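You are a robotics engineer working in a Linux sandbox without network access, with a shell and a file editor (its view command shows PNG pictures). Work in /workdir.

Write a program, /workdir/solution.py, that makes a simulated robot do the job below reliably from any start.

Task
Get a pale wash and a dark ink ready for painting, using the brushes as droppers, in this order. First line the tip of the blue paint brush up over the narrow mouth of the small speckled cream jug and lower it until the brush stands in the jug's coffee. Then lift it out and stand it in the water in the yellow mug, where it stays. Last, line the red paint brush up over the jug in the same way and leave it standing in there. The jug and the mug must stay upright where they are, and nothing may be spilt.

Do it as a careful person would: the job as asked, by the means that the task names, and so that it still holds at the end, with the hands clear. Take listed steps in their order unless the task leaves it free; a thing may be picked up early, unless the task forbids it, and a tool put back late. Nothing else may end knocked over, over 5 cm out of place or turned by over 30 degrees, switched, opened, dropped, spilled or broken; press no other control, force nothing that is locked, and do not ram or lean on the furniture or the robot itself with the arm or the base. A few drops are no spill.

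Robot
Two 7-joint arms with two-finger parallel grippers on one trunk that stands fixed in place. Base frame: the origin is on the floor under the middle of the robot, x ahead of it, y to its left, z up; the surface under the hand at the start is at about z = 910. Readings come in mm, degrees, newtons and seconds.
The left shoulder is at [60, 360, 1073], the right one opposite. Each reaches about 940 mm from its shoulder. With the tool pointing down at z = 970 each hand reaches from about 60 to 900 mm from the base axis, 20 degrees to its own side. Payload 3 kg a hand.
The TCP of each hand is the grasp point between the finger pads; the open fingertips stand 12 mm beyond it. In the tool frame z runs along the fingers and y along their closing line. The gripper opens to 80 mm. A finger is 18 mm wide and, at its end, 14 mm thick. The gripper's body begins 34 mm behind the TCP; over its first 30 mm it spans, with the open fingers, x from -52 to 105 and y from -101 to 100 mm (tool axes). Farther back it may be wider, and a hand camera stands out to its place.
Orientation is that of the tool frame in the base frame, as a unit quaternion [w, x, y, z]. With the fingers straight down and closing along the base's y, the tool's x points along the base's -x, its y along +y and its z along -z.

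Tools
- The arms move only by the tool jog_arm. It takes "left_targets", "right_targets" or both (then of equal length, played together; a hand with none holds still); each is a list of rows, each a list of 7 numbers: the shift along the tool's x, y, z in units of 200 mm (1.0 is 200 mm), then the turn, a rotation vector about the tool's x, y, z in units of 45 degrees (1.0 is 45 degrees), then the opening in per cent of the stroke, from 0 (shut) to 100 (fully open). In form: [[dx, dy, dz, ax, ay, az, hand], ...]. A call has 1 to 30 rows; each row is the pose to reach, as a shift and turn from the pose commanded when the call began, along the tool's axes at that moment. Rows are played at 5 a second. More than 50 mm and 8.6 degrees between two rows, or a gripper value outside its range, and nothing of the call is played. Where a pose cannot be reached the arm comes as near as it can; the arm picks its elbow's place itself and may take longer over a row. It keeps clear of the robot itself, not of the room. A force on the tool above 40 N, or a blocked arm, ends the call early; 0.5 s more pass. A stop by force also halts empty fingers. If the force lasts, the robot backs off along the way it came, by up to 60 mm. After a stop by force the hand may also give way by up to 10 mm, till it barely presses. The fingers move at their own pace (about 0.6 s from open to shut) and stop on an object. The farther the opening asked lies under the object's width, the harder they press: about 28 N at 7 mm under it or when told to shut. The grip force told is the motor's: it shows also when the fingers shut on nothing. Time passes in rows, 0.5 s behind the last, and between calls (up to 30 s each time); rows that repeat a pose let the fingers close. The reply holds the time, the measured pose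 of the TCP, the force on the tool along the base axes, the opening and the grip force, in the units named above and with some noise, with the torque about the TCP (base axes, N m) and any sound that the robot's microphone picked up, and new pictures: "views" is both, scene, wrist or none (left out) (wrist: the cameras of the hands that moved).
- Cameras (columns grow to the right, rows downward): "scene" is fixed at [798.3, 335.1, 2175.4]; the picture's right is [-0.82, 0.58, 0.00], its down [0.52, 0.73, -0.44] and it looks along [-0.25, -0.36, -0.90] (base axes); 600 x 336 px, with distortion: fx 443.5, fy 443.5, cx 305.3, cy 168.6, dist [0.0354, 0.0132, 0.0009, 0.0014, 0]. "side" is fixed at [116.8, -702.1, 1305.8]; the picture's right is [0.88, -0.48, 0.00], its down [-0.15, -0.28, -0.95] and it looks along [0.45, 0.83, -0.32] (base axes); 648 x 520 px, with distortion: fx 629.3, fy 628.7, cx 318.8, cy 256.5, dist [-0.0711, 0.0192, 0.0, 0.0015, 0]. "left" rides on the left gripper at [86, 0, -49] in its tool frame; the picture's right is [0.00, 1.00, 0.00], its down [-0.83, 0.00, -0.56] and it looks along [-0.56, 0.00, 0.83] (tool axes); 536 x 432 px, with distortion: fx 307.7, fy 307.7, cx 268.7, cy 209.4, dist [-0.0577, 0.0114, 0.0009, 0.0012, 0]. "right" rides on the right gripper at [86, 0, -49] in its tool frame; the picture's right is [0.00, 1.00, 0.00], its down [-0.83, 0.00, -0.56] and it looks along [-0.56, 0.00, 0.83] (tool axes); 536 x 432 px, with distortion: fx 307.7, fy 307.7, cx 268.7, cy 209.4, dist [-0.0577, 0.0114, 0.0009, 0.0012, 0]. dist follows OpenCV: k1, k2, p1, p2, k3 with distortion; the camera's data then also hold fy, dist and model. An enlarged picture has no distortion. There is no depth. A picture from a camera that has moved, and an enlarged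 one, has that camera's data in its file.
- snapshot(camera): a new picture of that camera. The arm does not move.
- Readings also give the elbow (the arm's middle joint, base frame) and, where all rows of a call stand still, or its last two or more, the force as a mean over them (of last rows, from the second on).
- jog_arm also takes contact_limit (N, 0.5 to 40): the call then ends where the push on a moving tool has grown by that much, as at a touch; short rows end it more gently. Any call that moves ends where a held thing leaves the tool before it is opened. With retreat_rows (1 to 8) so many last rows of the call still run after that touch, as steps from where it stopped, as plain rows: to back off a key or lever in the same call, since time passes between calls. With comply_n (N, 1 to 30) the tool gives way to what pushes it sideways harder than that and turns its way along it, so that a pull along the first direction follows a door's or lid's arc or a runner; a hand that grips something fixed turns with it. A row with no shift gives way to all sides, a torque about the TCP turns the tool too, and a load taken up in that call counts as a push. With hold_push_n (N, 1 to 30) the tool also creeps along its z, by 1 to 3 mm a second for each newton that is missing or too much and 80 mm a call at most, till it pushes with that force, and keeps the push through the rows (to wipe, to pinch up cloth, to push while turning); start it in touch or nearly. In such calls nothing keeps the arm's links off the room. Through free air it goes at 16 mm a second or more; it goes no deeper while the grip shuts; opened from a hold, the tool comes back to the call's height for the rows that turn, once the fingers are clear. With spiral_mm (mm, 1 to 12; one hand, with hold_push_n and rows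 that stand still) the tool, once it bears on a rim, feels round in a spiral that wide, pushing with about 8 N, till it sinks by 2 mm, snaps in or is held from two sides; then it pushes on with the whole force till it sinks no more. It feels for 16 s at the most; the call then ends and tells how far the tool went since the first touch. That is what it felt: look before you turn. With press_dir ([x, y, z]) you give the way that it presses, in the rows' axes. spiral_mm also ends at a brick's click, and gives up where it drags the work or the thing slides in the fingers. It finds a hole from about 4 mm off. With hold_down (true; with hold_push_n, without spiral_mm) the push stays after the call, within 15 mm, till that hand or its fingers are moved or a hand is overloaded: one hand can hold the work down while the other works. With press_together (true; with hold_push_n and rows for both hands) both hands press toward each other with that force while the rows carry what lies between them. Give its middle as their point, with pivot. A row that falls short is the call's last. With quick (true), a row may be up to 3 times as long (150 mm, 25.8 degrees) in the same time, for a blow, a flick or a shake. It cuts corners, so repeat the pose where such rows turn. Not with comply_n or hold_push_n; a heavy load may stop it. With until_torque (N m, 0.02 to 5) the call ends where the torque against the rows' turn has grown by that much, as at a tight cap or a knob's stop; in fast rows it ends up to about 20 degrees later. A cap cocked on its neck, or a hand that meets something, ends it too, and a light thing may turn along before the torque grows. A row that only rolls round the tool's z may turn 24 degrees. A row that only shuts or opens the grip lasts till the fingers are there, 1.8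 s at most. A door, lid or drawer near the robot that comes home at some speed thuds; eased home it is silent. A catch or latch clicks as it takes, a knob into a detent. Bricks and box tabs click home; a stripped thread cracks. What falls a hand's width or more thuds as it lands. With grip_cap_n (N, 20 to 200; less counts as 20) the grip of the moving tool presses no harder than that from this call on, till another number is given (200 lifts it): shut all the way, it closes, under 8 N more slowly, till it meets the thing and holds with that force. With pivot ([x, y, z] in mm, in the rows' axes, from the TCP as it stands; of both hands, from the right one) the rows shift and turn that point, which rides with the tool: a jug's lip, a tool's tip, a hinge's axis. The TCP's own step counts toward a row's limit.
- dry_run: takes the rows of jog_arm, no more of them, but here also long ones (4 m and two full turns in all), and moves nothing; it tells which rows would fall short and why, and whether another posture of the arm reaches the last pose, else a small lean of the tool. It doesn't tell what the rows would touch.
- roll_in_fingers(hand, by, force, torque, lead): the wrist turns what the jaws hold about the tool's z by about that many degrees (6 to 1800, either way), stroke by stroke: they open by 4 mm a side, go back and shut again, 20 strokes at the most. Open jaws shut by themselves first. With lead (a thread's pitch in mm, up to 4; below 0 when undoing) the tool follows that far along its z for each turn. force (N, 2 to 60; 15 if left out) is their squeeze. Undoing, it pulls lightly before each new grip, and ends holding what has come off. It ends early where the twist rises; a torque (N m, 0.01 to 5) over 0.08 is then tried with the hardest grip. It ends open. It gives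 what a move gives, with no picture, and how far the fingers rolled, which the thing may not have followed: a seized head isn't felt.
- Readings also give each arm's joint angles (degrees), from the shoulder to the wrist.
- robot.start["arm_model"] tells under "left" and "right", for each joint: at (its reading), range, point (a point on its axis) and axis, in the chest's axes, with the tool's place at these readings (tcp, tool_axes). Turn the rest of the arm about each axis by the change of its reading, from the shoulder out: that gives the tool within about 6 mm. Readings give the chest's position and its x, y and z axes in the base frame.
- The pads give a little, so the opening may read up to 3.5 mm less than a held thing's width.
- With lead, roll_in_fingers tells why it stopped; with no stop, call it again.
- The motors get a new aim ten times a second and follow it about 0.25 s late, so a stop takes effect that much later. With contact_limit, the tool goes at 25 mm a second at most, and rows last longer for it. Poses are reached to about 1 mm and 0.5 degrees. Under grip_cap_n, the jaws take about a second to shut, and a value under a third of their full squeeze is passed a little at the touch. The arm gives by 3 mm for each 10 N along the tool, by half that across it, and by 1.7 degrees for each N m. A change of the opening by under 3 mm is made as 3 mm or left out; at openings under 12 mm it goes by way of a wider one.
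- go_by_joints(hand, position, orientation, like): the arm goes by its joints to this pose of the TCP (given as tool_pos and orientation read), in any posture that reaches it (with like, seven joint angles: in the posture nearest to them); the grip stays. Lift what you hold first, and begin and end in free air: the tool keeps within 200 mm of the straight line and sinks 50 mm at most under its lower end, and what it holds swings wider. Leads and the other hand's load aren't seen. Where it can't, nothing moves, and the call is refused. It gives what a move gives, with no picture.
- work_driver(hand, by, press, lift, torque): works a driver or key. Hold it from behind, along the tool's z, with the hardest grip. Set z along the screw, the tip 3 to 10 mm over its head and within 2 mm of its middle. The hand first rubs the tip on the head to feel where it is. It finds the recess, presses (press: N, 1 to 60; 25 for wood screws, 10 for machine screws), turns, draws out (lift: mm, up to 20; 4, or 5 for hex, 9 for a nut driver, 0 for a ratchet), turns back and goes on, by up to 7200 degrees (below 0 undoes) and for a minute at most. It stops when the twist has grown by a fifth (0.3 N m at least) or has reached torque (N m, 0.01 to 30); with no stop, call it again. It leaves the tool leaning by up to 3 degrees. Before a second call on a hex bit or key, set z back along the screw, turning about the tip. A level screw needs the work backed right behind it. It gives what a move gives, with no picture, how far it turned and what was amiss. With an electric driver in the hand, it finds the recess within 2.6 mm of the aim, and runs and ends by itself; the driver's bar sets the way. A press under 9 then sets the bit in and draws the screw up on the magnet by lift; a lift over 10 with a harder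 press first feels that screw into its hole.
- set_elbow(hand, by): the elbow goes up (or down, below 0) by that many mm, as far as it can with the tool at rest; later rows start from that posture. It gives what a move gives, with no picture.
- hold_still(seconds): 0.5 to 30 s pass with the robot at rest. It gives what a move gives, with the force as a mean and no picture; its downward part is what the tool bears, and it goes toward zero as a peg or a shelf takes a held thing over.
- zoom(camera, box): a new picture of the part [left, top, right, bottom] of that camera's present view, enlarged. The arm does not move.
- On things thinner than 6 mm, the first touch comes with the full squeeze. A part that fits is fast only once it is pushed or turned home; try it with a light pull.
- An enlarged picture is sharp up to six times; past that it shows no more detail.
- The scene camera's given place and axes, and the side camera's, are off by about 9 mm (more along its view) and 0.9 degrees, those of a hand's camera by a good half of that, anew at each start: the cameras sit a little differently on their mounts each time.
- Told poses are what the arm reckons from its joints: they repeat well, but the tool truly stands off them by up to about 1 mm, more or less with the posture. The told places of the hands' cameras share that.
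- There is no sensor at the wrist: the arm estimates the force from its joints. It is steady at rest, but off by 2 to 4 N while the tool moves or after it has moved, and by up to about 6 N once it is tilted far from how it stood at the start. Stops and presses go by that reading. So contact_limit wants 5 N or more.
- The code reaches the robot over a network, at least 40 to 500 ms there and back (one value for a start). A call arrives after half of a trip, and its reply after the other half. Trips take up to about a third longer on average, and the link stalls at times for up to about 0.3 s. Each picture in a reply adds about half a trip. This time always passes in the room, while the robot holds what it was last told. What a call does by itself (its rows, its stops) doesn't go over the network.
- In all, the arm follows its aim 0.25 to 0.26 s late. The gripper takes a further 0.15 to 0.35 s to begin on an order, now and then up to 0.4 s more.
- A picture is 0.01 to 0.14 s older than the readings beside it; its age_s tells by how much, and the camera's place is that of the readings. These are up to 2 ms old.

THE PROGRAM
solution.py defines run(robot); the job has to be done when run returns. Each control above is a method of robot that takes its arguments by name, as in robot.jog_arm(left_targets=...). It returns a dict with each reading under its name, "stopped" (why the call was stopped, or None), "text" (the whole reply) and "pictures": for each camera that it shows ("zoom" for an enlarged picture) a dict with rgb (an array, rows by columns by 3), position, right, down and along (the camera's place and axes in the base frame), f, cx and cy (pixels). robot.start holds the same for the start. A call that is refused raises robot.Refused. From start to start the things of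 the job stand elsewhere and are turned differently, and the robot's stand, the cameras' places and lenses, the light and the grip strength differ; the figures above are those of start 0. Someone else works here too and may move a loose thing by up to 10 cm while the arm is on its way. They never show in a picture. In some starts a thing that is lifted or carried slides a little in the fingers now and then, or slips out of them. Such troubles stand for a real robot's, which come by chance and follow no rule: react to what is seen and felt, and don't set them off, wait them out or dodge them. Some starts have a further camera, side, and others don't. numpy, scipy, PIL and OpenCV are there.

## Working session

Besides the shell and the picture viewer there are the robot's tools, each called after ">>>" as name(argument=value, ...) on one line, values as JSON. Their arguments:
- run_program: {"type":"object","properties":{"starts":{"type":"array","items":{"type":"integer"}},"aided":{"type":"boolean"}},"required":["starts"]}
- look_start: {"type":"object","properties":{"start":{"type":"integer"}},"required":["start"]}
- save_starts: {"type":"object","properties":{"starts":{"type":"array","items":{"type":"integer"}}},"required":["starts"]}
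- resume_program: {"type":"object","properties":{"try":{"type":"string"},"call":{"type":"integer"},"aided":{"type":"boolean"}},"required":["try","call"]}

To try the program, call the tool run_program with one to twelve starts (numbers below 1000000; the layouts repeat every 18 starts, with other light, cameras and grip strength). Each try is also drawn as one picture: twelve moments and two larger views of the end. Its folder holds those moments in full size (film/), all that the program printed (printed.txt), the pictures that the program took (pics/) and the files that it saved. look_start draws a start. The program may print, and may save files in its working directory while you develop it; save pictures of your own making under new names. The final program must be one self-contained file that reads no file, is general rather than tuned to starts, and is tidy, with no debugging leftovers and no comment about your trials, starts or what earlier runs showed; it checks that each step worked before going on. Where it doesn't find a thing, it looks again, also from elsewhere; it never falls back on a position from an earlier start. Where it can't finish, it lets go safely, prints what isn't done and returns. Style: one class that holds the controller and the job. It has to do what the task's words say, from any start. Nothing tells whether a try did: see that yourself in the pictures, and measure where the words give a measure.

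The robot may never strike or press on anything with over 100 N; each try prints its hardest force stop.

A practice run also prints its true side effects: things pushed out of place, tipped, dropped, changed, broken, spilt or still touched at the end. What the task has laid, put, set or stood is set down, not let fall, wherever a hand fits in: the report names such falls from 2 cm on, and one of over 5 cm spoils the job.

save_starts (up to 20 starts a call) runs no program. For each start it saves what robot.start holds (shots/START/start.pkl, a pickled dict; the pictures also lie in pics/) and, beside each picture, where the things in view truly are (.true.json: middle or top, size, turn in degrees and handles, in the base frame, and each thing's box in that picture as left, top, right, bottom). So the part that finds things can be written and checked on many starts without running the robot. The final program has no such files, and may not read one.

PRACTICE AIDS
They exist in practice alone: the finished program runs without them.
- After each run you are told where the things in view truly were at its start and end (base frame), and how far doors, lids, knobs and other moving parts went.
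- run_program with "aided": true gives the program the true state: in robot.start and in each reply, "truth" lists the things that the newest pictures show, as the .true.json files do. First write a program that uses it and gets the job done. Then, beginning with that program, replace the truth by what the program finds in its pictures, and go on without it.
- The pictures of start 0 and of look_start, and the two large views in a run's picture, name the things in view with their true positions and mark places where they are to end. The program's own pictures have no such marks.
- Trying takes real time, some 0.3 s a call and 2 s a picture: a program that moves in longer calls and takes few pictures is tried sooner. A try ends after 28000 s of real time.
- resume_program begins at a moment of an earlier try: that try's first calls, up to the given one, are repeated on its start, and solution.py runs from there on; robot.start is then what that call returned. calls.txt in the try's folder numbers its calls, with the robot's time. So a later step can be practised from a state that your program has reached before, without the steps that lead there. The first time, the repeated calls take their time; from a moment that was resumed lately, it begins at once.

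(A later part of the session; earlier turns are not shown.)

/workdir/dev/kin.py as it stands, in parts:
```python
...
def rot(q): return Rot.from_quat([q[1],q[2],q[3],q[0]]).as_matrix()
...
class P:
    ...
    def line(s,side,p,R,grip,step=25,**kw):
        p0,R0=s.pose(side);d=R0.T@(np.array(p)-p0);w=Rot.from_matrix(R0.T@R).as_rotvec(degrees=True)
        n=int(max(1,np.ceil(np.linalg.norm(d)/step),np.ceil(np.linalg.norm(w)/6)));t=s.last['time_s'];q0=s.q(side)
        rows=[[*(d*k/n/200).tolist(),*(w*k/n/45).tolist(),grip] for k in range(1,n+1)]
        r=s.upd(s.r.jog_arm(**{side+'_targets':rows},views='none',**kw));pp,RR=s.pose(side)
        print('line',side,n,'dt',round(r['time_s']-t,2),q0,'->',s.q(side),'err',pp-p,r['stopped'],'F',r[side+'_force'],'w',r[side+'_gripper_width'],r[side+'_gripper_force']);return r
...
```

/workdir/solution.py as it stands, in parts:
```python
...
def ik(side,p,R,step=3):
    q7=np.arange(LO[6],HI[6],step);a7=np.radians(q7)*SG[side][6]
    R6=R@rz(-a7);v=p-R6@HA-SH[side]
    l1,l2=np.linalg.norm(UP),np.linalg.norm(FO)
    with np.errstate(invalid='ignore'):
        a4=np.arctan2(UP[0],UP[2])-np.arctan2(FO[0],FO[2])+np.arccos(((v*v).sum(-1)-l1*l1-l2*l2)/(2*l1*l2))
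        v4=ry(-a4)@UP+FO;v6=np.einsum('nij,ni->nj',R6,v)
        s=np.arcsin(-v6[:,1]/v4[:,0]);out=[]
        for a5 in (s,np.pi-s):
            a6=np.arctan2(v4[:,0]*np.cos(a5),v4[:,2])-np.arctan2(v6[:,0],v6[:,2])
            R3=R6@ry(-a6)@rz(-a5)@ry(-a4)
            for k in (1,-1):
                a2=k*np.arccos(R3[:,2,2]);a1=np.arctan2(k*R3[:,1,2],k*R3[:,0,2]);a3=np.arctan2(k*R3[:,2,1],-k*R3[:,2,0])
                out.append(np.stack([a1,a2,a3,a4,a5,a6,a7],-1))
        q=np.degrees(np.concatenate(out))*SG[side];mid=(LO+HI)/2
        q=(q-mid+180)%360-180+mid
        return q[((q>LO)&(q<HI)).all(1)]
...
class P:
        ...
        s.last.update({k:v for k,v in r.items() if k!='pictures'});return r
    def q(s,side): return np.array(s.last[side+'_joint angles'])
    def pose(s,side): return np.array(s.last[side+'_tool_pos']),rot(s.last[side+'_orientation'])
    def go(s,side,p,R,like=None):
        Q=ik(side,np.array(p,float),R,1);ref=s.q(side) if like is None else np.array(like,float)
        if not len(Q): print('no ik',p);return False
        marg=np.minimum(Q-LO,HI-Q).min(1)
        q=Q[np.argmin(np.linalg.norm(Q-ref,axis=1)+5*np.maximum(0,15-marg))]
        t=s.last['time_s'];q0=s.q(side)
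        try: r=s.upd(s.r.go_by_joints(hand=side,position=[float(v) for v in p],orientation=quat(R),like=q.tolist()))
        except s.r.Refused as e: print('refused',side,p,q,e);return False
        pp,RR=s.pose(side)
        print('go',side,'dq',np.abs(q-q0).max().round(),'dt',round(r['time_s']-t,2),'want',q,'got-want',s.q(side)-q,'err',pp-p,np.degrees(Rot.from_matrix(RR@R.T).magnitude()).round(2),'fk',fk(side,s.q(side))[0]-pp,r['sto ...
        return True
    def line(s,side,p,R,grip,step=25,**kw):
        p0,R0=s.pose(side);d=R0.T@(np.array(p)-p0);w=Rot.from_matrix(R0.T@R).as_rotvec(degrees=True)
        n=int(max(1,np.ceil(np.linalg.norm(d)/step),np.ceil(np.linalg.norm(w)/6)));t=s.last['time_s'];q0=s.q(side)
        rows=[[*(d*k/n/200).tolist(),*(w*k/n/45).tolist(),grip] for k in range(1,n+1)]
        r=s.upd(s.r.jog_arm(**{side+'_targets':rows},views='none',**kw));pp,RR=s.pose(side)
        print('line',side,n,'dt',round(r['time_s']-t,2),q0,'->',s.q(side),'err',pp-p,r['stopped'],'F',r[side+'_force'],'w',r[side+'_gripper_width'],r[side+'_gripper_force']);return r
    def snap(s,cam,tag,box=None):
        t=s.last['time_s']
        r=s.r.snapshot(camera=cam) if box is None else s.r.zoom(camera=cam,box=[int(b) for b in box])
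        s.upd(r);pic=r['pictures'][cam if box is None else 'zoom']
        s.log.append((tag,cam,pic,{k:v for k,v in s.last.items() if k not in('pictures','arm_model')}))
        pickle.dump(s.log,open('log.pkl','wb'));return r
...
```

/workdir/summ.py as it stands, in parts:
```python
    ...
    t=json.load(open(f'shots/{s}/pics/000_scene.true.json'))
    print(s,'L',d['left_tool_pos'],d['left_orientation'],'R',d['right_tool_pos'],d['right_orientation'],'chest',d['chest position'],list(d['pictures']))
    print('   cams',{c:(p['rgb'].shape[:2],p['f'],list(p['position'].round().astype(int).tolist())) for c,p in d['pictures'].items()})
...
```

View /tmp/a.png

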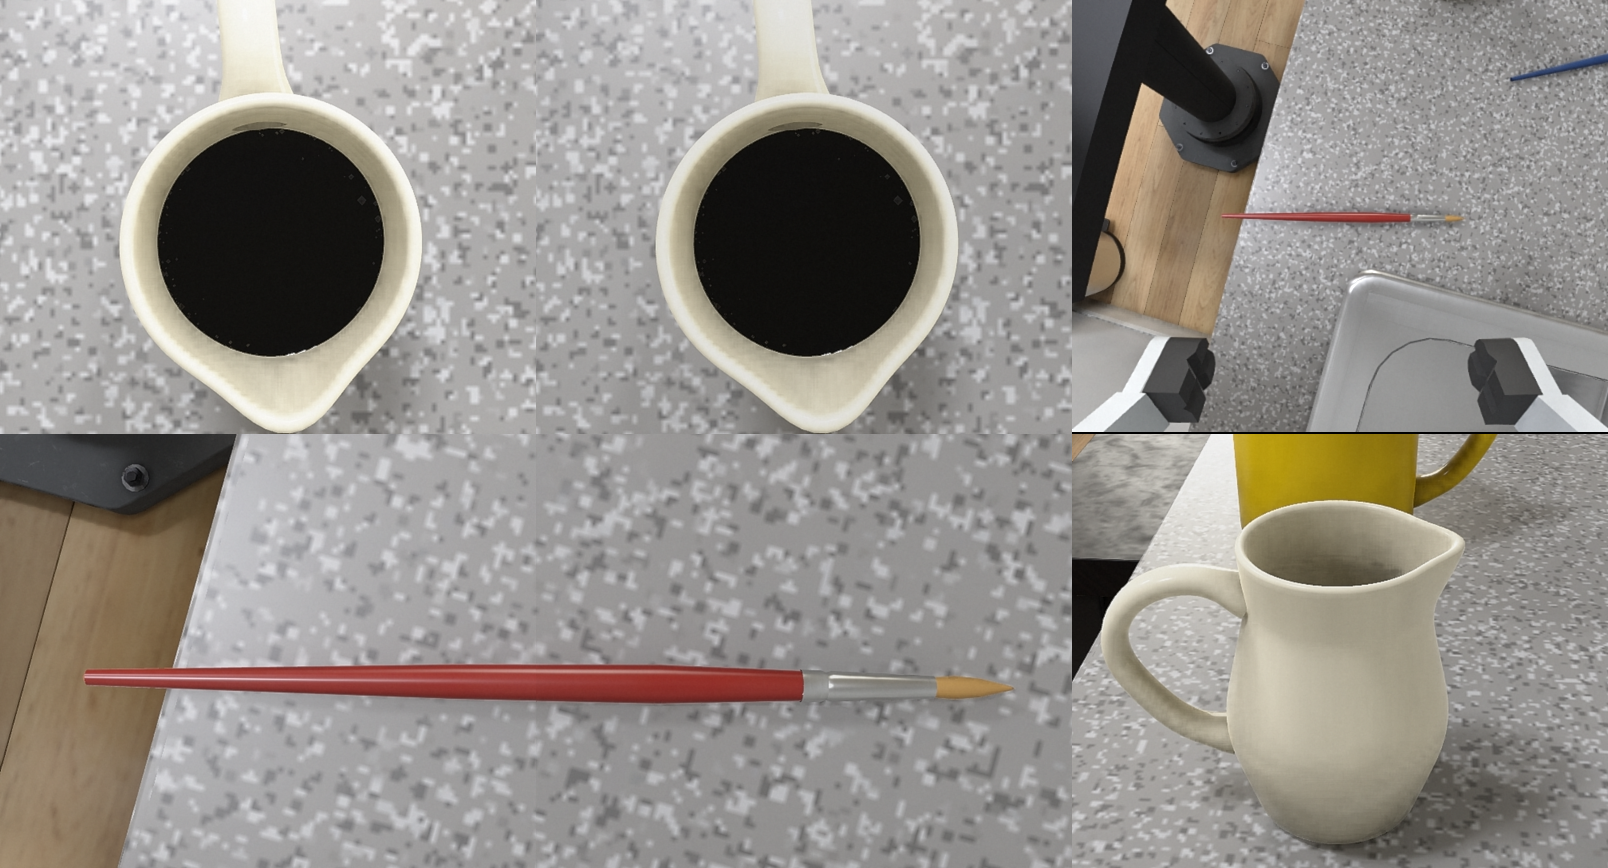

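View /tmp/b.png

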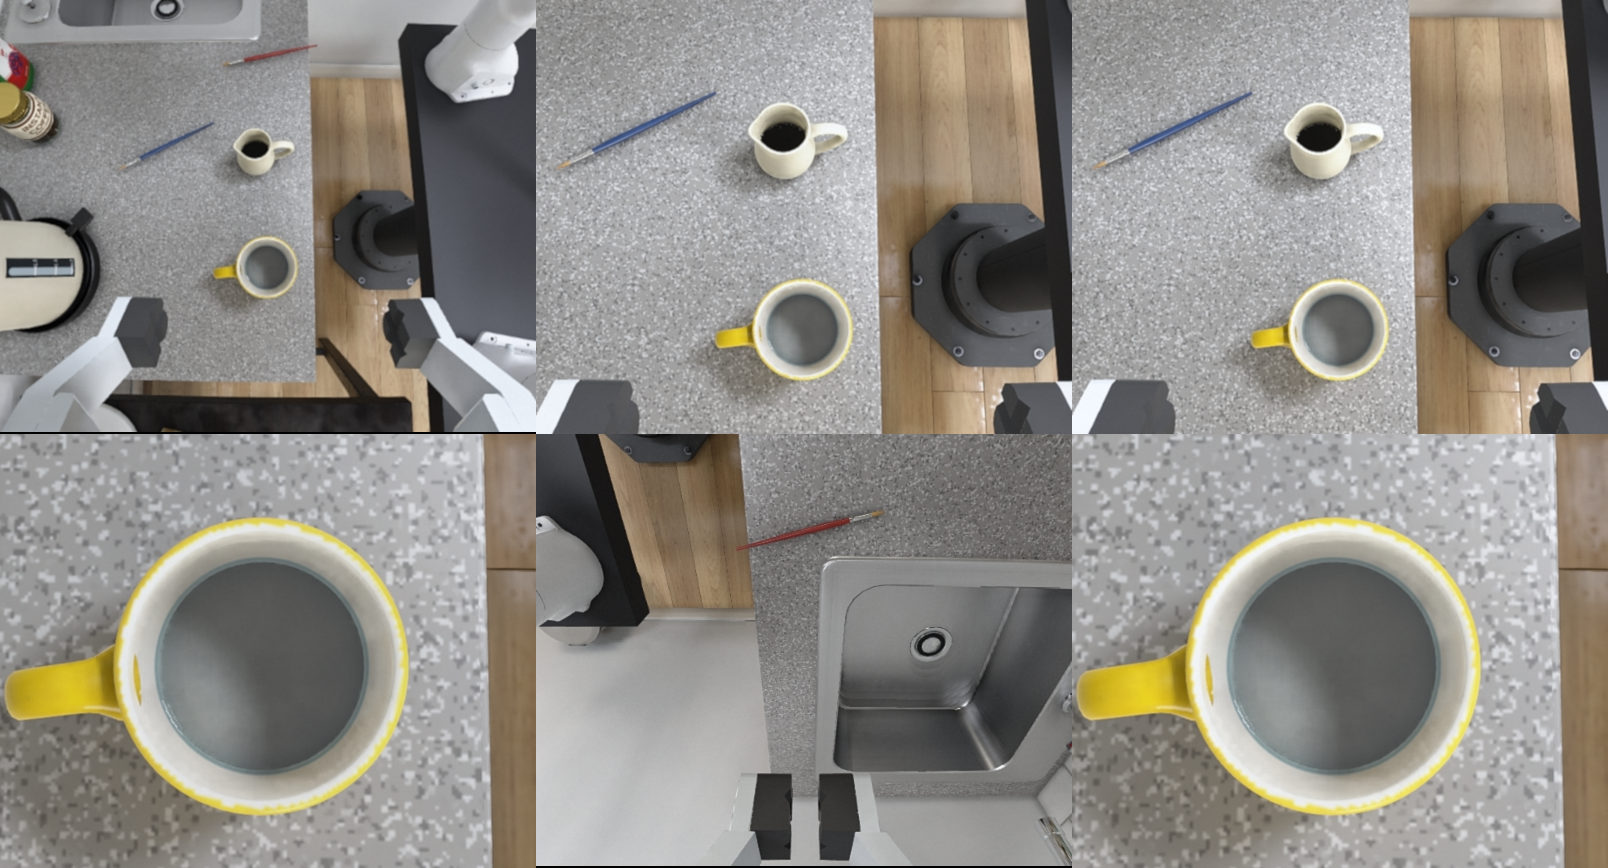

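```bash
cd /workdir; cat > dev/overlay.py <<'E'
import sys;sys.path.insert(0,'/workdir/dev')
from kin import *
def proj(p,X):
    R=np.c_[p['right'],p['down'],p['along']];c=(X-p['position'])@R;u=c[:,:2]/c[:,2:];r2=(u*u).sum(1,keepdims=True);k=p['dist']
    return u*(1+k[0]*r2+k[1]*r2*r2)*p['f']+[p['cx'],p['cy']],c[:,2]
ims=[]
for s,side in((13,'left'),(1,'left'),(16,'right'),(9,'left')):
    d=pickle.load(open(f'/workdir/shots/{s}/start.pkl','rb'));p=d['pictures']['side'];im=cv2.resize(p['rgb'],None,fx=3,fy=3,interpolation=cv2.INTER_CUBIC)
    t=np.array(d[side+'_tool_pos']);R=rot(d[side+'_orientation'])
    def box(x,y,z,col):
        C=np.array([[a,b,c] for a in x for b in y for c in z],float);uv,_=proj(p,C@R.T+t);uv=(uv*3+1).astype(int)
        for i in range(8):
            for j in range(i):
                if bin(i^j).count('1')==1: cv2.line(im,tuple(uv[i]),tuple(uv[j]),col,1)
    box((-22,22),(-101,100),(-34,-100),(255,0,0));box((-9,9),(40,54),(12,-34),(0,255,0));box((-9,9),(-40,-54),(12,-34),(0,255,0))
    box((-52,-38),(-18,18),(-45,-82),(0,200,255));box((72,110),(-15,15),(-40,-80),(255,255,0));box((-44,44),(-44,44),(-100,-155),(255,0,255))
    uv,_=proj(p,(t+R@[0,0,-70])[None]);u,v=(uv[0]*3).astype(int);im=np.pad(im,((500,500),(500,500),(0,0)))
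    ims.append(im[v+200:v+800,u+100:u+900])
cv2.imwrite('/tmp/a.png',np.vstack([np.hstack(ims[:2]),np.hstack(ims[2:])])[...,::-1])
E
python3 dev/overlay.py
```

```text
(no output)
```

View /tmp/a.png

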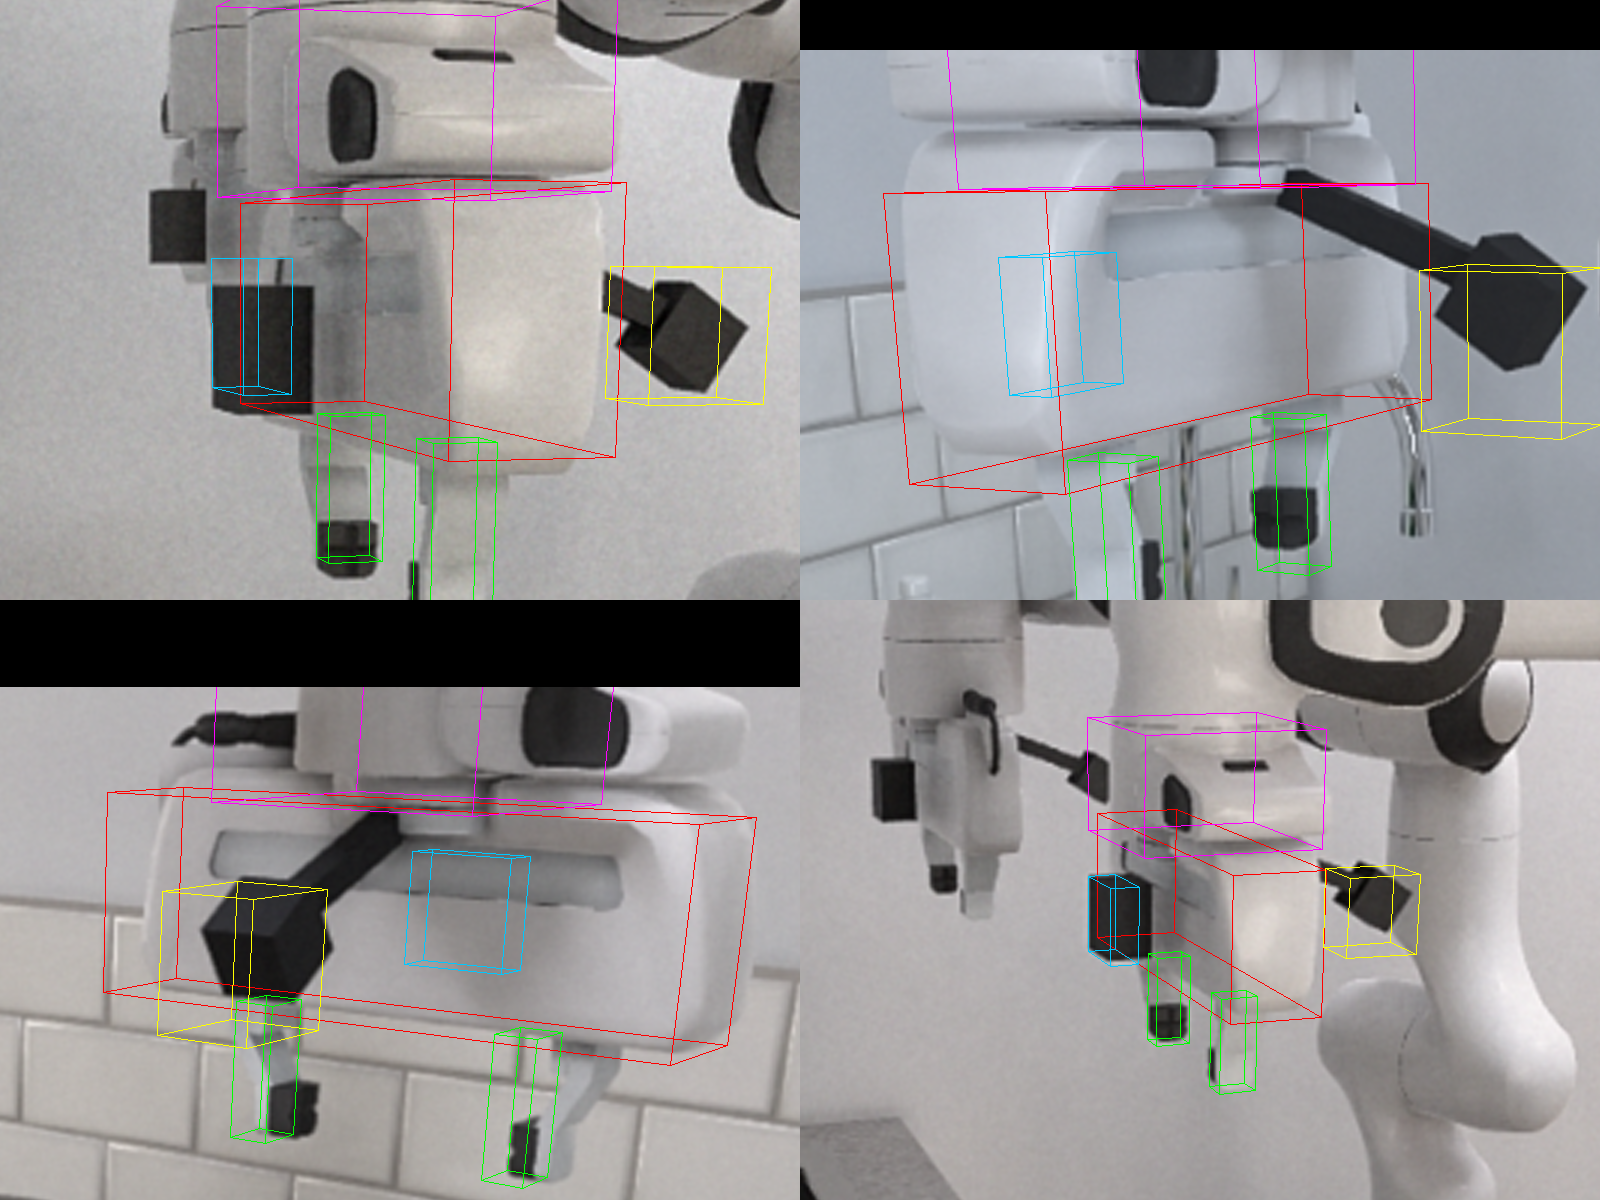

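```bash
cd /workdir; cat > dev/p0_head.py <<'E'
"""Dips the blue brush in the jug, stands it in the mug, and stands the red brush in the jug.

Each of the three steps is the same: find the brush, take it, line its tip up over the
vessel while the other hand's camera watches, lower it to the bottom, ease it against the
rim, let go, and look that it stands. Lengths are in mm, angles in degrees, all in the base frame.
"""
import itertools
from types import SimpleNamespace as Record

import cv2
import numpy as np
from scipy import ndimage, optimize
from scipy.spatial.transform import Rotation

UP = np.array([0.0, 0.0, 1.0])
OTHER = {"left": "right", "right": "left"}

# The arm, stretched straight up: shoulder to elbow, elbow to wrist, wrist to TCP.
UPPER_ARM = np.array([82.5, 0.0, 316.0])
FOREARM = np.array([-82.5, 0.0, 384.0])
HAND = np.array([-88.0, 0.0, 207.0])
JOINT_SIGNS = {"left": np.array([-1, 1, -1, 1, -1, 1, -1]), "right": np.ones(7)}
JOINT_WEIGHTS = np.array([1.0, 1.0, 1.0, 1.0, 0.7, 0.7, 0.4])
CAMERA_PLACE = np.array([86.0, 0.0, -49.0])
CAMERA_AXES = np.array([[0.0, 1.0, 0.0], [-0.8262, 0.0, -0.5634], [-0.5634, 0.0, 0.8262]]).T
FINGERTIP = 12.0
FINGER_HALF_WIDTH = 9.0
STROKE = 80.0

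# Balls (x, y, z, radius) that cover the arm's links, each in its link's frame.
UPPER_ARM_BALLS = [(0, 0, 0, 125), (0, 0, 130, 75), (0, 0, 215, 70), (40, 0, 285, 75)]
FOREARM_BALLS = [(0, -50, 0, 68), (0, 50, 0, 68), (-55, 0, 55, 72), (-82, 0, 130, 65), (-82, 0, 200, 72),
                 (-82, 0, 260, 95), (-82, 0, 320, 105)]
WRIST_BALLS = [(0, 0, 0, 62), (0, -72, 0, 58), (0, 72, 0, 58), (-45, 0, 0, 56), (-88, 0, -48, 56),
               (-88, 0, -5, 54), (-88, 0, 35, 52)]
HAND_BALLS = ([(0, y, z, 24) for y in range(-80, 81, 16) for z in (-54, -67, -82)]
              + [(-38, y, z, 15) for y in (-12, 12) for z in (-54, -72)]
              + [(88, 0, -56, 23), (62, 0, -74, 12), (42, 0, -86, 12), (0, 0, -125, 50)]
              + [(x, y, -122, 28) for x in (-16, 16) for y in (-66, -44, 44, 66)])
# One finger, from its pad outward.
FINGER_BALLS = [(0, 7, 2, 11), (0, 10, -12, 12), (0, 14, -26, 15)]

COUNTER_Z = 910.0
# The part of the room that is mapped, and boxes (low corner, high corner) that the arms
# stay out of: the walls, the robot's mast, and both ends of the work top.
MAP_LOW, MAP_HIGH = np.array([380.0, -440.0]), np.array([1040.0, 400.0])
MAP_CELL, MAP_HEIGHT = 6.0, 270.0
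KEEP_OUT = np.array([[(1000, -2000, 0), (2000, 2000, 3000)], [(-2000, -2000, 0), (2000, -790, 3000)],
                     [(-2000, -60, 0), (40, 60, 3000)], [(690, -2000, 0), (2000, -450, 1225)],
                     [(660, 360, 0), (2000, 2000, 1170)]], float)

# A brush, measured from its tip: where its coloured handle begins, and where it ends.
BRUSH_NECK, BRUSH_LENGTH, BRUSH_RADIUS = 42.0, 185.0, 3.5
# A vessel: colour, outer profile (height, radius), free radius and height of the narrowest
# place inside, height of its floor, and how far its handle stands out from its axis.
VESSELS = {
    "jug": Record(colour="cream", bore=21.0, bore_height=66.0, floor=5.0, reach=64.0,
                  profile=np.array([(0, 20), (10, 25), (22, 29), (32, 30), (45, 28), (58, 24), (68, 23.5), (80, 26.0)])),
    "mug": Record(colour="yellow", bore=35.0, bore_height=95.0, floor=6.0, reach=79.0,
                  profile=np.array([(0, 37), (5, 39), (20, 39), (35, 39), (50, 39), (65, 39), (80, 39), (95, 39.0)])),
}
STEPS = [("blue", "jug"), ("blue", "mug"), ("red", "jug")]


E
cat > dev/p1_motion.py <<'E'
class BrushJob:
    """The controller of both arms and their cameras, and the job done with them."""

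    def __init__(self, robot):
        self.robot = robot
        self.readings = dict(robot.start)
        self.random = np.random.default_rng(0)
        model = robot.start["arm_model"]
        chest = np.array(robot.start["chest position"])
        self.shoulder = {side: chest + model[side]["point"][0] for side in OTHER}
        self.limits = {side: np.array(model[side]["range"]).T for side in OTHER}
        self.home = {side: self.joints(side) for side in OTHER}
        self.opening = {side: STROKE for side in OTHER}
        self.mount_error = {side: np.zeros(6) for side in OTHER}
        self.counter_z = COUNTER_Z
        self.cells = self.lattice(MAP_LOW, MAP_HIGH, MAP_CELL)
        self.clutter = np.full(self.cells.shape[:2], MAP_HEIGHT - 20.0)
        self.bare = np.zeros(self.cells.shape[:2], bool)
        self.vessels = {}
        self.brushes = {}
        self.held = None
        self.field = None
        self.update_field()

    # ---------------------------------------------------------------- geometry

    @staticmethod
    def unit(vector):
        vector = np.asarray(vector, float)
        return vector / np.linalg.norm(vector, axis=-1, keepdims=True)

    @staticmethod
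    def heading(degrees):
        """Level unit vectors at these angles from the base's x."""
        angle = np.radians(degrees)
        return np.stack([np.cos(angle), np.sin(angle), 0 * angle], -1)

    @staticmethod
    def turn(axis, radians):
        """Rotation matrices about the y (1) or z (2) axis."""
        cos, sin = np.cos(radians), np.sin(radians)
        matrix = np.zeros(np.shape(radians) + (3, 3))
        first, second = (axis + 1) % 3, (axis + 2) % 3
        matrix[..., axis, axis] = 1
        matrix[..., first, first] = matrix[..., second, second] = cos
        matrix[..., second, first], matrix[..., first, second] = sin, -sin
        return matrix

    @staticmethod
    def apply(matrix, vector):
        return (matrix @ np.asarray(vector, float)[..., None])[..., 0]

    @classmethod
    def frame(cls, z, x):
        """Axes with this z, and with x as near to the given one as can be."""
        z = cls.unit(z)
        y = cls.unit(np.cross(z, x))
        return np.stack(np.broadcast_arrays(np.cross(y, z), y, z), -1)

    @staticmethod
    def lattice(low, high, step):
        """A grid of points in the plane, indexed by the first and then the second coordinate."""
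        ticks = [np.arange(a, b + step / 2, step) for a, b in zip(low, high)]
        return np.stack(np.meshgrid(*ticks, indexing="ij"), -1)

    @staticmethod
    def at_height(points, z):
        return np.concatenate([points[..., :2], np.broadcast_to(z, points.shape[:-1])[..., None]], -1)

    @staticmethod
    def between(start, end, share):
        """The pose this share of the way from one pose to another."""
        twist = Rotation.from_matrix(start[1].T @ end[1]).as_rotvec()
        return (start[0] + share * (end[0] - start[0]),
                start[1] @ Rotation.from_rotvec(share * twist).as_matrix())

    @staticmethod
    def apart(first, second):
        """The distance and the angle between two poses."""
        return (np.linalg.norm(first[0] - second[0]),
                np.degrees(Rotation.from_matrix(first[1].T @ second[1]).magnitude()))

    # -------------------------------------------------------------- kinematics

    def joints(self, side):
        return np.array(self.readings[side + "_joint angles"], float)

    def pose(self, side):
        w, x, y, z = self.readings[side + "_orientation"]
        return np.array(self.readings[side + "_tool_pos"], float), Rotation.from_quat([x, y, z, w]).as_matrix()

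    def links(self, side, joints):
        """The poses of upper arm, forearm, wrist and tool."""
        angle = np.moveaxis(np.radians(joints) * JOINT_SIGNS[side], -1, 0)
        upper = self.turn(2, angle[0]) @ self.turn(1, angle[1]) @ self.turn(2, angle[2])
        fore = upper @ self.turn(1, angle[3])
        wrist = fore @ self.turn(2, angle[4]) @ self.turn(1, angle[5])
        elbow_at = self.shoulder[side] + upper @ UPPER_ARM
        wrist_at = elbow_at + fore @ FOREARM
        return [(self.shoulder[side] + 0 * elbow_at, upper), (elbow_at, fore), (wrist_at, wrist),
                (wrist_at + wrist @ HAND, wrist @ self.turn(2, angle[6]))]

    def postures(self, side, places, axes, step=8.0):
        """All postures for these tool poses, sampled along the last joint, and the pose of each."""
        low, high = self.limits[side]
        last = np.radians(np.arange(low[6] + step / 2, high[6], step)) * JOINT_SIGNS[side][6]
        index = np.repeat(np.arange(len(places)), len(last))
        last = np.tile(last, len(places))
        wrist = axes[index] @ self.turn(2, -last)
        span = places[index] - wrist @ HAND - self.shoulder[side]
        first, second = np.linalg.norm(UPPER_ARM), np.linalg.norm(FOREARM)
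        straight = np.arctan2(UPPER_ARM[0], UPPER_ARM[2]) - np.arctan2(FOREARM[0], FOREARM[2])
        with np.errstate(invalid="ignore"):
            bend = straight + np.arccos(((span ** 2).sum(-1) - first ** 2 - second ** 2) / (2 * first * second))
            in_fore = self.turn(1, -bend) @ UPPER_ARM + FOREARM
            in_wrist = np.einsum("nij,ni->nj", wrist, span)
            roll = np.arcsin(-in_wrist[:, 1] / in_fore[:, 0])
        index, last, wrist, bend, in_fore, in_wrist, roll = (
            array[np.isfinite(roll)] for array in (index, last, wrist, bend, in_fore, in_wrist, roll))
        found = []
        for twist in (roll, np.pi - roll):
            pitch = (np.arctan2(in_fore[:, 0] * np.cos(twist), in_fore[:, 2])
                     - np.arctan2(in_wrist[:, 0], in_wrist[:, 2]))
            upper = wrist @ self.turn(1, -pitch) @ self.turn(2, -twist) @ self.turn(1, -bend)
            for sign in (1, -1):
                found.append(np.stack([np.arctan2(sign * upper[:, 1, 2], sign * upper[:, 0, 2]),
                                       sign * np.arccos(np.clip(upper[:, 2, 2], -1, 1)),
                                       np.arctan2(sign * upper[:, 2, 1], -sign * upper[:, 2, 0]),
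                                       bend, twist, pitch, last], -1))
        middle = (low + high) / 2
        joints = (np.degrees(np.concatenate(found)) * JOINT_SIGNS[side] - middle + 180) % 360 - 180 + middle
        usable = self.slack(side, joints) > 3
        return joints[usable], np.tile(index, 4)[usable]

    def slack(self, side, joints):
        """How far the nearest joint is from its end, from a straight elbow or from a folded wrist."""
        low, high = self.limits[side]
        room = np.minimum(joints - low, high - joints).min(-1)
        return np.minimum.reduce([room, joints[..., 3] - 36, 165 - joints[..., 3], 160 - joints[..., 5]])

    def strain(self, side, joints):
        """A cost for postures that are near their limits, far from the usual one or low in the elbow."""
        elbow = self.links(side, joints)[1][0] - self.shoulder[side]
        return (np.maximum(0, 25 - self.slack(side, joints)) ** 2 / 150
                + np.linalg.norm((joints - self.home[side]) * JOINT_WEIGHTS, axis=-1) / 100
                + np.maximum(0, 120 - elbow[..., 2]) / 100)

    def follow(self, side, joints, poses):
        """The postures passed on straight lines through these poses, or None if the arm can't."""
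        path = [joints]
        for goal in poses:
            start = self.links(side, joints)[3]
            distance, angle = self.apart(start, goal)
            count = int(max(distance / 20, angle / 5)) + 1
            for share in np.arange(1, count + 1) / count:
                place, axes = self.between(start, goal, share)
                for _ in range(3):
                    places, frames = self.links(side, joints + np.vstack([np.zeros(7), 0.1 * np.eye(7)]))[3]
                    error = np.c_[place - places, 300 * Rotation.from_matrix(axes @ frames.swapaxes(1, 2)).as_rotvec()]
                    jacobian = (error[0] - error[1:]).T / 0.1
                    joints = joints + jacobian.T @ np.linalg.solve(jacobian @ jacobian.T + 0.01 * np.eye(6), error[0])
                if np.linalg.norm(error[0]) > 1.5 or np.abs(joints - path[-1]).max() > 20 or self.slack(side, joints) < 1:
                    return None
                path.append(joints)
        return np.array(path)

    # --------------------------------------------------------------- clearance

    @staticmethod
    def placed(balls, place, axes):
        """Balls given in a frame, moved to the base frame."""
        balls = np.asarray(balls, float)
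        centres = balls[:, :3] @ np.swapaxes(axes, -1, -2) + place[..., None, :]
        return np.concatenate([centres, np.broadcast_to(balls[:, 3:], centres.shape[:-1] + (1,))], -1)

    @staticmethod
    def finger_balls(opening):
        return [(x, sign * (y + opening / 2), z, radius) for x, y, z, radius in FINGER_BALLS for sign in (1, -1)]

    @staticmethod
    def brush_points(brush, start=0.0, count=16):
        return brush.tip + np.linspace(start, BRUSH_LENGTH, count)[:, None] * brush.axis

    def balls(self, side, joints, opening=None, with_brush=False):
        """Balls that cover an arm in these postures."""
        tool = HAND_BALLS + self.finger_balls(self.opening[side] if opening is None else opening)
        if with_brush and self.held and self.held.side == side:
            tool = tool + [(*point, 6) for point in self.brush_points(self.held)]
        parts = (UPPER_ARM_BALLS, FOREARM_BALLS, WRIST_BALLS, tool)
        return np.concatenate([self.placed(part, *link) for part, link in zip(parts, self.links(side, joints))], -2)

    def update_field(self, without=None):
        """Works out the distance from each place over the counter to the nearest thing on it."""
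        heights = self.clutter.copy()

        def raise_post(centre, radius, top):
            near = np.linalg.norm(self.cells - centre[:2], axis=-1) <= radius
            heights[near] = np.maximum(heights[near], top)

        for name, vessel in self.vessels.items():
            shape = VESSELS[name]
            raise_post(vessel.centre, shape.reach if vessel.moved else shape.profile[:, 1].max(), shape.profile[-1, 0])
        for colour, brush in self.brushes.items():
            if colour != without:
                for point in self.brush_points(brush, count=40):
                    raise_post(point, 6.0, point[2] + BRUSH_RADIUS - self.counter_z)
        levels = np.arange(0, MAP_HEIGHT + 150, MAP_CELL)
        free = (levels >= heights[..., None] + MAP_CELL / 2) | (heights[..., None] <= 0)
        self.field = ndimage.distance_transform_edt(free, sampling=MAP_CELL).astype(np.float32) - MAP_CELL / 3

    def room_gap(self, balls):
        """The least gap between these balls and the things on the counter or the bounds of the room."""
        centres, radii = balls[..., :3], balls[..., 3]
        index = (centres - [*MAP_LOW, self.counter_z]) / MAP_CELL
        inside = np.clip(index, 0, np.array(self.field.shape) - 1)
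        gap = ndimage.map_coordinates(self.field, inside.reshape(-1, 3).T, order=1).reshape(radii.shape)
        gap = np.hypot(np.maximum(gap, 0), np.linalg.norm(index - inside, axis=-1) * MAP_CELL)
        for low, high in KEEP_OUT:
            gap = np.minimum(gap, np.linalg.norm(centres - np.clip(centres, low, high), axis=-1))
        return (gap - radii).min(-1)

    def counter_gap(self, balls):
        return (balls[..., 2] - balls[..., 3]).min(-1) - self.counter_z

    def self_gap(self, side, balls):
        """The gap between an arm's wrist and hand and the column that it stands on."""
        balls = balls[..., len(UPPER_ARM_BALLS) + len(FOREARM_BALLS):, :]
        offset = balls[..., :3] - self.shoulder[side]
        offset[..., 2] = np.maximum(offset[..., 2] - 100, 0)
        return (np.linalg.norm(offset, axis=-1) - balls[..., 3]).min(-1) - 130

    @staticmethod
    def ball_gap(balls, others):
        """The least gap between these balls and one set of others."""
        centres = balls[..., :3]
        squares = (centres ** 2).sum(-1)[..., None] + (others[:, :3] ** 2).sum(-1) - 2 * centres @ others[:, :3].T
        return (np.sqrt(np.maximum(squares, 0)) - others[:, 3] - balls[..., 3:]).min((-1, -2))

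    def free_gap(self, side, joints):
        """The least gap all round an arm that moves through the air, with what it holds."""
        balls = self.balls(side, joints, with_brush=True)
        other = self.balls(OTHER[side], self.joints(OTHER[side]), with_brush=True)
        return np.minimum.reduce([self.room_gap(balls), self.counter_gap(balls), self.self_gap(side, balls),
                                  self.ball_gap(balls, other) - 10])

    # ------------------------------------------------------------------ motion

    def call(self, control, **arguments):
        reply = getattr(self.robot, control)(**arguments)
        self.readings.update(reply)
        return reply

    def slide(self, side, poses, speed=100.0, contact_limit=None):
        """Moves the tool on straight lines through these poses. Tells whether it got there."""
        origin = start = self.pose(side)
        rows = []
        for goal in poses:
            distance, angle = self.apart(start, goal)
            count = min(int(max(distance, 4 * angle) / (speed / 5)) + 1, 30 // len(poses))
            for share in np.arange(1, count + 1) / count:
                place, axes = self.between(start, goal, share)
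                twist = Rotation.from_matrix(origin[1].T @ axes).as_rotvec(degrees=True)
                rows.append([*(origin[1].T @ (place - origin[0]) / 200).tolist(), *(twist / 45).tolist(),
                             100 * self.opening[side] / STROKE])
            start = goal
        options = {"contact_limit": contact_limit} if contact_limit else {}
        reply = self.call("jog_arm", **{side + "_targets": rows}, views="none", **options)
        distance, angle = self.apart(self.pose(side), poses[-1])
        return not reply["stopped"] and distance < 4 and angle < 3

    def grip(self, side, opening):
        """Opens or shuts the fingers, and gives the width at which they came to rest."""
        self.opening[side] = opening
        row = [0.0] * 6 + [100 * opening / STROKE]
        self.call("jog_arm", **{side + "_targets": [row] * 4}, views="none")
        return self.readings[side + "_gripper_width"]

    def route(self, side, goal):
        """Postures that lead from the present one to this one through free air, or None."""
        start = self.joints(side)
        ends = self.free_gap(side, np.array([start, goal]))

        def passable(stops):
            legs = [np.linspace(a, b, int(np.abs(b - a).max() / 3) + 2) for a, b in zip(stops, stops[1:])]
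            path = np.concatenate(legs)
            places = self.links(side, path)[3][0]
            from_ends = np.linalg.norm(places[:, None] - places[[0, -1]], axis=-1)
            wanted = np.minimum(25, (ends - 3 + 0.15 * from_ends).min(1))
            return (self.free_gap(side, path) >= wanted).all()

        def raised(joints, height):
            place, axes = self.links(side, joints)[3]
            path = self.follow(side, joints, [(place + height * UP, axes)])
            return joints if path is None else path[-1]

        def candidates():
            yield []
            for first, second in ((80, 0), (0, 80), (80, 80), (160, 80), (80, 160), (160, 160)):
                yield [raised(joints, height) for joints, height in ((start, first), (goal, second)) if height]
            above = [raised(start, 100), raised(goal, 100)]
            for spread in np.linspace(10, 55, 240):
                middle = (above[0] + above[1]) / 2
                middle += self.random.uniform(0, 0.7) * (self.home[side] - middle) + self.random.normal(0, spread, 7)
                if self.slack(side, middle) > 5:
                    yield [middle]
                    yield [above[0], middle, above[1]]

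        return next((stops + [goal] for stops in candidates() if passable([start, *stops, goal])), None)

    def travel(self, side, goal):
        """Takes an arm to a posture through free air. Tells whether it got there."""
        stops = self.route(side, goal)
        if stops is None:
            return False
        for stop in stops:
            start = self.joints(side)
            for count in range(1, 6):
                places = self.links(side, np.linspace(start, stop, 2 * count + 1))[3][0]
                if np.linalg.norm(places[1::2] - (places[:-1:2] + places[2::2]) / 2, axis=-1).max() < 45:
                    break
            for joints in np.linspace(start, stop, count + 1)[1:]:
                if np.abs(joints - self.joints(side)).max() < 0.5:
                    continue
                place, axes = self.links(side, joints)[3]
                try:
                    reply = self.call("go_by_joints", hand=side, position=place.tolist(), like=joints.tolist(),
                                      orientation=np.roll(Rotation.from_matrix(axes).as_quat(), 1).tolist())
                except self.robot.Refused:
                    return False
                if reply["stopped"]:
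                    return False
        return True

    def ranked(self, side, places, axes, costs, least_gap, opening=None):
        """Yields (pose index, posture, cost) for postures that keep clear of the room, cheapest first."""
        joints, index = self.postures(side, places, axes)
        total = (costs[index] + self.strain(side, joints)
                 + np.linalg.norm((joints - self.joints(side)) * JOINT_WEIGHTS, axis=-1) / 200)
        order = np.argsort(total)[:4000]
        for batch in np.array_split(order, len(order) // 200 + 1):
            balls = self.balls(side, joints[batch], opening)
            clear = np.minimum(self.room_gap(balls), self.self_gap(side, balls)) >= least_gap
            clear &= self.counter_gap(balls[:, :-2 * len(FINGER_BALLS)]) >= min(least_gap, 6)
            for choice in batch[clear]:
                yield index[choice], joints[choice], total[choice]

    def aim(self, side, places, target, costs, keep_from=()):
        """Takes a hand's camera to the best of these places and points it at the target."""
        rolls = self.heading(np.arange(0, 360, 30))
        along = np.repeat(self.unit(target - places), len(rolls), 0)
        axes = self.frame(along, np.tile(rolls, (len(places), 1))) @ CAMERA_AXES.T
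        tool_places = np.repeat(places, len(rolls), 0) - axes @ CAMERA_PLACE
        other = OTHER[side]
        others = self.balls(other, np.array([self.joints(other), *keep_from]), with_brush=True).reshape(-1, 4)
        tries = 0
        for _, joints, _ in self.ranked(side, tool_places, axes, np.repeat(costs, len(rolls)), 30):
            balls = self.balls(side, joints)
            if self.counter_gap(balls) > 110 and self.ball_gap(balls, others) > 45:
                if self.travel(side, joints):
                    return True
                tries += 1
                if tries == 3:
                    break
        return False

E
cat dev/p0_head.py dev/p1_motion.py > solution.py; cat >> solution.py <<'E'
import pickle,time
def run(robot):
    j=BrushJob(robot);log=[]
    st={k:v for k,v in robot.start.items() if k not in('pictures','truth')}
    for side in OTHER: log.append((side,robot.start['pictures'][side],st))
    def look(side,place,target):
        sg=1 if side=='left' else -1;f=np.array([1,sg,1.])
        off=np.array(list(itertools.product((0,-50),(0,50*sg),(0,-50))),float)
        t=time.process_time();t0=j.readings['time_s']
        ok=j.aim(side,place*f+off,target*f,np.linalg.norm(off,axis=1)/40)
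        r=j.call('snapshot',camera=side)
        print(side,ok,r['pictures'][side]['position'],j.joints(side),round(time.process_time()-t,2),round(j.readings['time_s']-t0,1))
        log.append((side,r['pictures'][side],{k:v for k,v in j.readings.items() if k not in('pictures','truth')}))
    A=np.array
    park=(A([560,380,1360.]),A([680,-20,910.]))
    look('left',*park);look('right',*park)
    for side in ('right','left'):
        look(side,A([780,200,1350.]),A([720,-20,910.]))
        look(side,A([560,20,1380.]),A([700,60,910.]))
        look(side,*park)
    pickle.dump((st,log),open('log.pkl','wb'))
E
cat > dev/fake.py <<'E'
import pickle,numpy as np
from scipy.spatial.transform import Rotation
class Fake:
    class Refused(Exception): pass
    def __init__(s,n): s.start=pickle.load(open(f'/workdir/shots/{n}/start.pkl','rb'));s.t=0
    def go_by_joints(s,hand,position,orientation,like):
        s.t+=2;print('   go',hand,np.round(position),np.round(like));return {'stopped':None,'time_s':s.t,hand+'_tool_pos':position,hand+'_orientation':orientation,hand+'_joint angles':like}
    def snapshot(s,camera): return {'pictures':s.start['pictures']}
E
cd /tmp; python3 -c "
import sys;sys.path[:0]=['/workdir','/workdir/dev']
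import solution,fake
solution.run(fake.Fake(0))"
```

```text
left False [ 417.7  196.3 1301.9] [  9.1 -15.7   9.4 108.8   2.5  86.7  18.1] 0.16 0.0
right False [ 385.  -202.9 1280.9] [  9.5 -21.7   9.1 117.5   3.4  84.   17.7] 0.14 0.0
right False [ 385.  -202.9 1280.9] [  9.5 -21.7   9.1 117.5   3.4  84.   17.7] 0.05 0.0
right False [ 385.  -202.9 1280.9] [  9.5 -21.7   9.1 117.5   3.4  84.   17.7] 0.09 0.0
right False [ 385.  -202.9 1280.9] [  9.5 -21.7   9.1 117.5   3.4  84.   17.7] 0.14 0.0
left False [ 417.7  196.3 1301.9] [  9.1 -15.7   9.4 108.8   2.5  86.7  18.1] 0.05 0.0
left False [ 417.7  196.3 1301.9] [  9.1 -15.7   9.4 108.8   2.5  86.7  18.1] 0.09 0.0
left False [ 417.7  196.3 1301.9] [  9.1 -15.7   9.4 108.8   2.5  86.7  18.1] 0.16 0.0
```

```bash
cd /workdir; python3 - <<'E'
import re
p='dev/p1_motion.py';s=open(p).read()
s=s.replace('''        return (balls[..., 2] - balls[..., 3]).min(-1) - self.counter_z
''','''        before = np.maximum(MAP_LOW[0] - balls[..., 0], 0)
        return (np.hypot(before, np.maximum(balls[..., 2] - self.counter_z, 0)) - balls[..., 3]).min(-1)
''')
open(p,'w').write(s)
p='dev/p0_head.py';s=open(p).read()
s=s.replace('''[(660, 360, 0), (2000, 2000, 1170)]], float)''','''[(660, 360, 0), (2000, 2000, 1170)], [(-2000, -2000, 0), (2000, 2000, 800)]], float)''')
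open(p,'w').write(s)
E
sed -n '/^import pickle,time/,$p' solution.py > dev/probe_survey.py; cat dev/p0_head.py dev/p1_motion.py dev/probe_survey.py > solution.py
cd /tmp; python3 -c "
import sys;sys.path[:0]=['/workdir','/workdir/dev']
import solution,fake
solution.run(fake.Fake(0))"
```

```text
   go left [ 577.  290. 1324.] [ 10. -11.  -4.  96.   5.  85. -77.]
left True [ 417.7  196.3 1301.9] [  9.64303867 -10.60219348  -3.56710988  96.05930139   5.0747822
  84.54099526 -77.        ] 0.01 2.0
   go right [ 577. -290. 1324.] [  9. -11.  -3.  96.   5.  85. -77.]
right True [ 385.  -202.9 1280.9] [  9.49275866 -10.59677604  -3.41642082  96.05569168   5.10287169
  84.54088339 -77.        ] 0.01 2
   go right [ 734. -140. 1286.] [  29.   17.  -13.   72.    4.   70. -125.]
right True [ 385.  -202.9 1280.9] [  28.6980534    16.76578173  -13.14218316   72.04074572    3.6700484
   69.75118769 -125.        ] 0.01 2
   go right [ 544.  -27. 1283.] [  25.  -14.   14.  117.  -45.   46. -117.]
right True [ 385.  -202.9 1280.9] [  25.21161485  -14.09705457   14.46534366  117.40871615  -44.67939615
   45.69887487 -117.        ] 0.01 2
   go right [ 577. -290. 1324.] [  9. -11.  -3.  96.   5.  85. -77.]
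right True [ 385.  -202.9 1280.9] [  9.49275866 -10.59677604  -3.41642082  96.05569168   5.10287169
  84.54088339 -77.        ] 0.01 2
   go left [ 734.  140. 1286.] [  29.   17.  -13.   72.    4.   70. -125.]
left True [ 417.7  196.3 1301.9] [  28.60831477   16.74535305  -13.04605545   72.06284639    3.63852789
   69.7431037  -125.        ] 0.01 2
   go left [ 606.   64. 1305.] [ 36.   9. -18.  77.  26.  88.  75.]
left True [ 417.7  196.3 1301.9] [ 36.43992574   9.08165787 -17.64011241  76.92133833  26.3016636
  88.47323699  75.        ] 0.01 2
   go left [ 577.  290. 1324.] [ 10. -11.  -4.  96.   5.  85. -77.]
left True [ 417.7  196.3 1301.9] [  9.64303867 -10.60219348  -3.56710988  96.05930139   5.0747822
  84.54099526 -77.        ] 0.01 2
```

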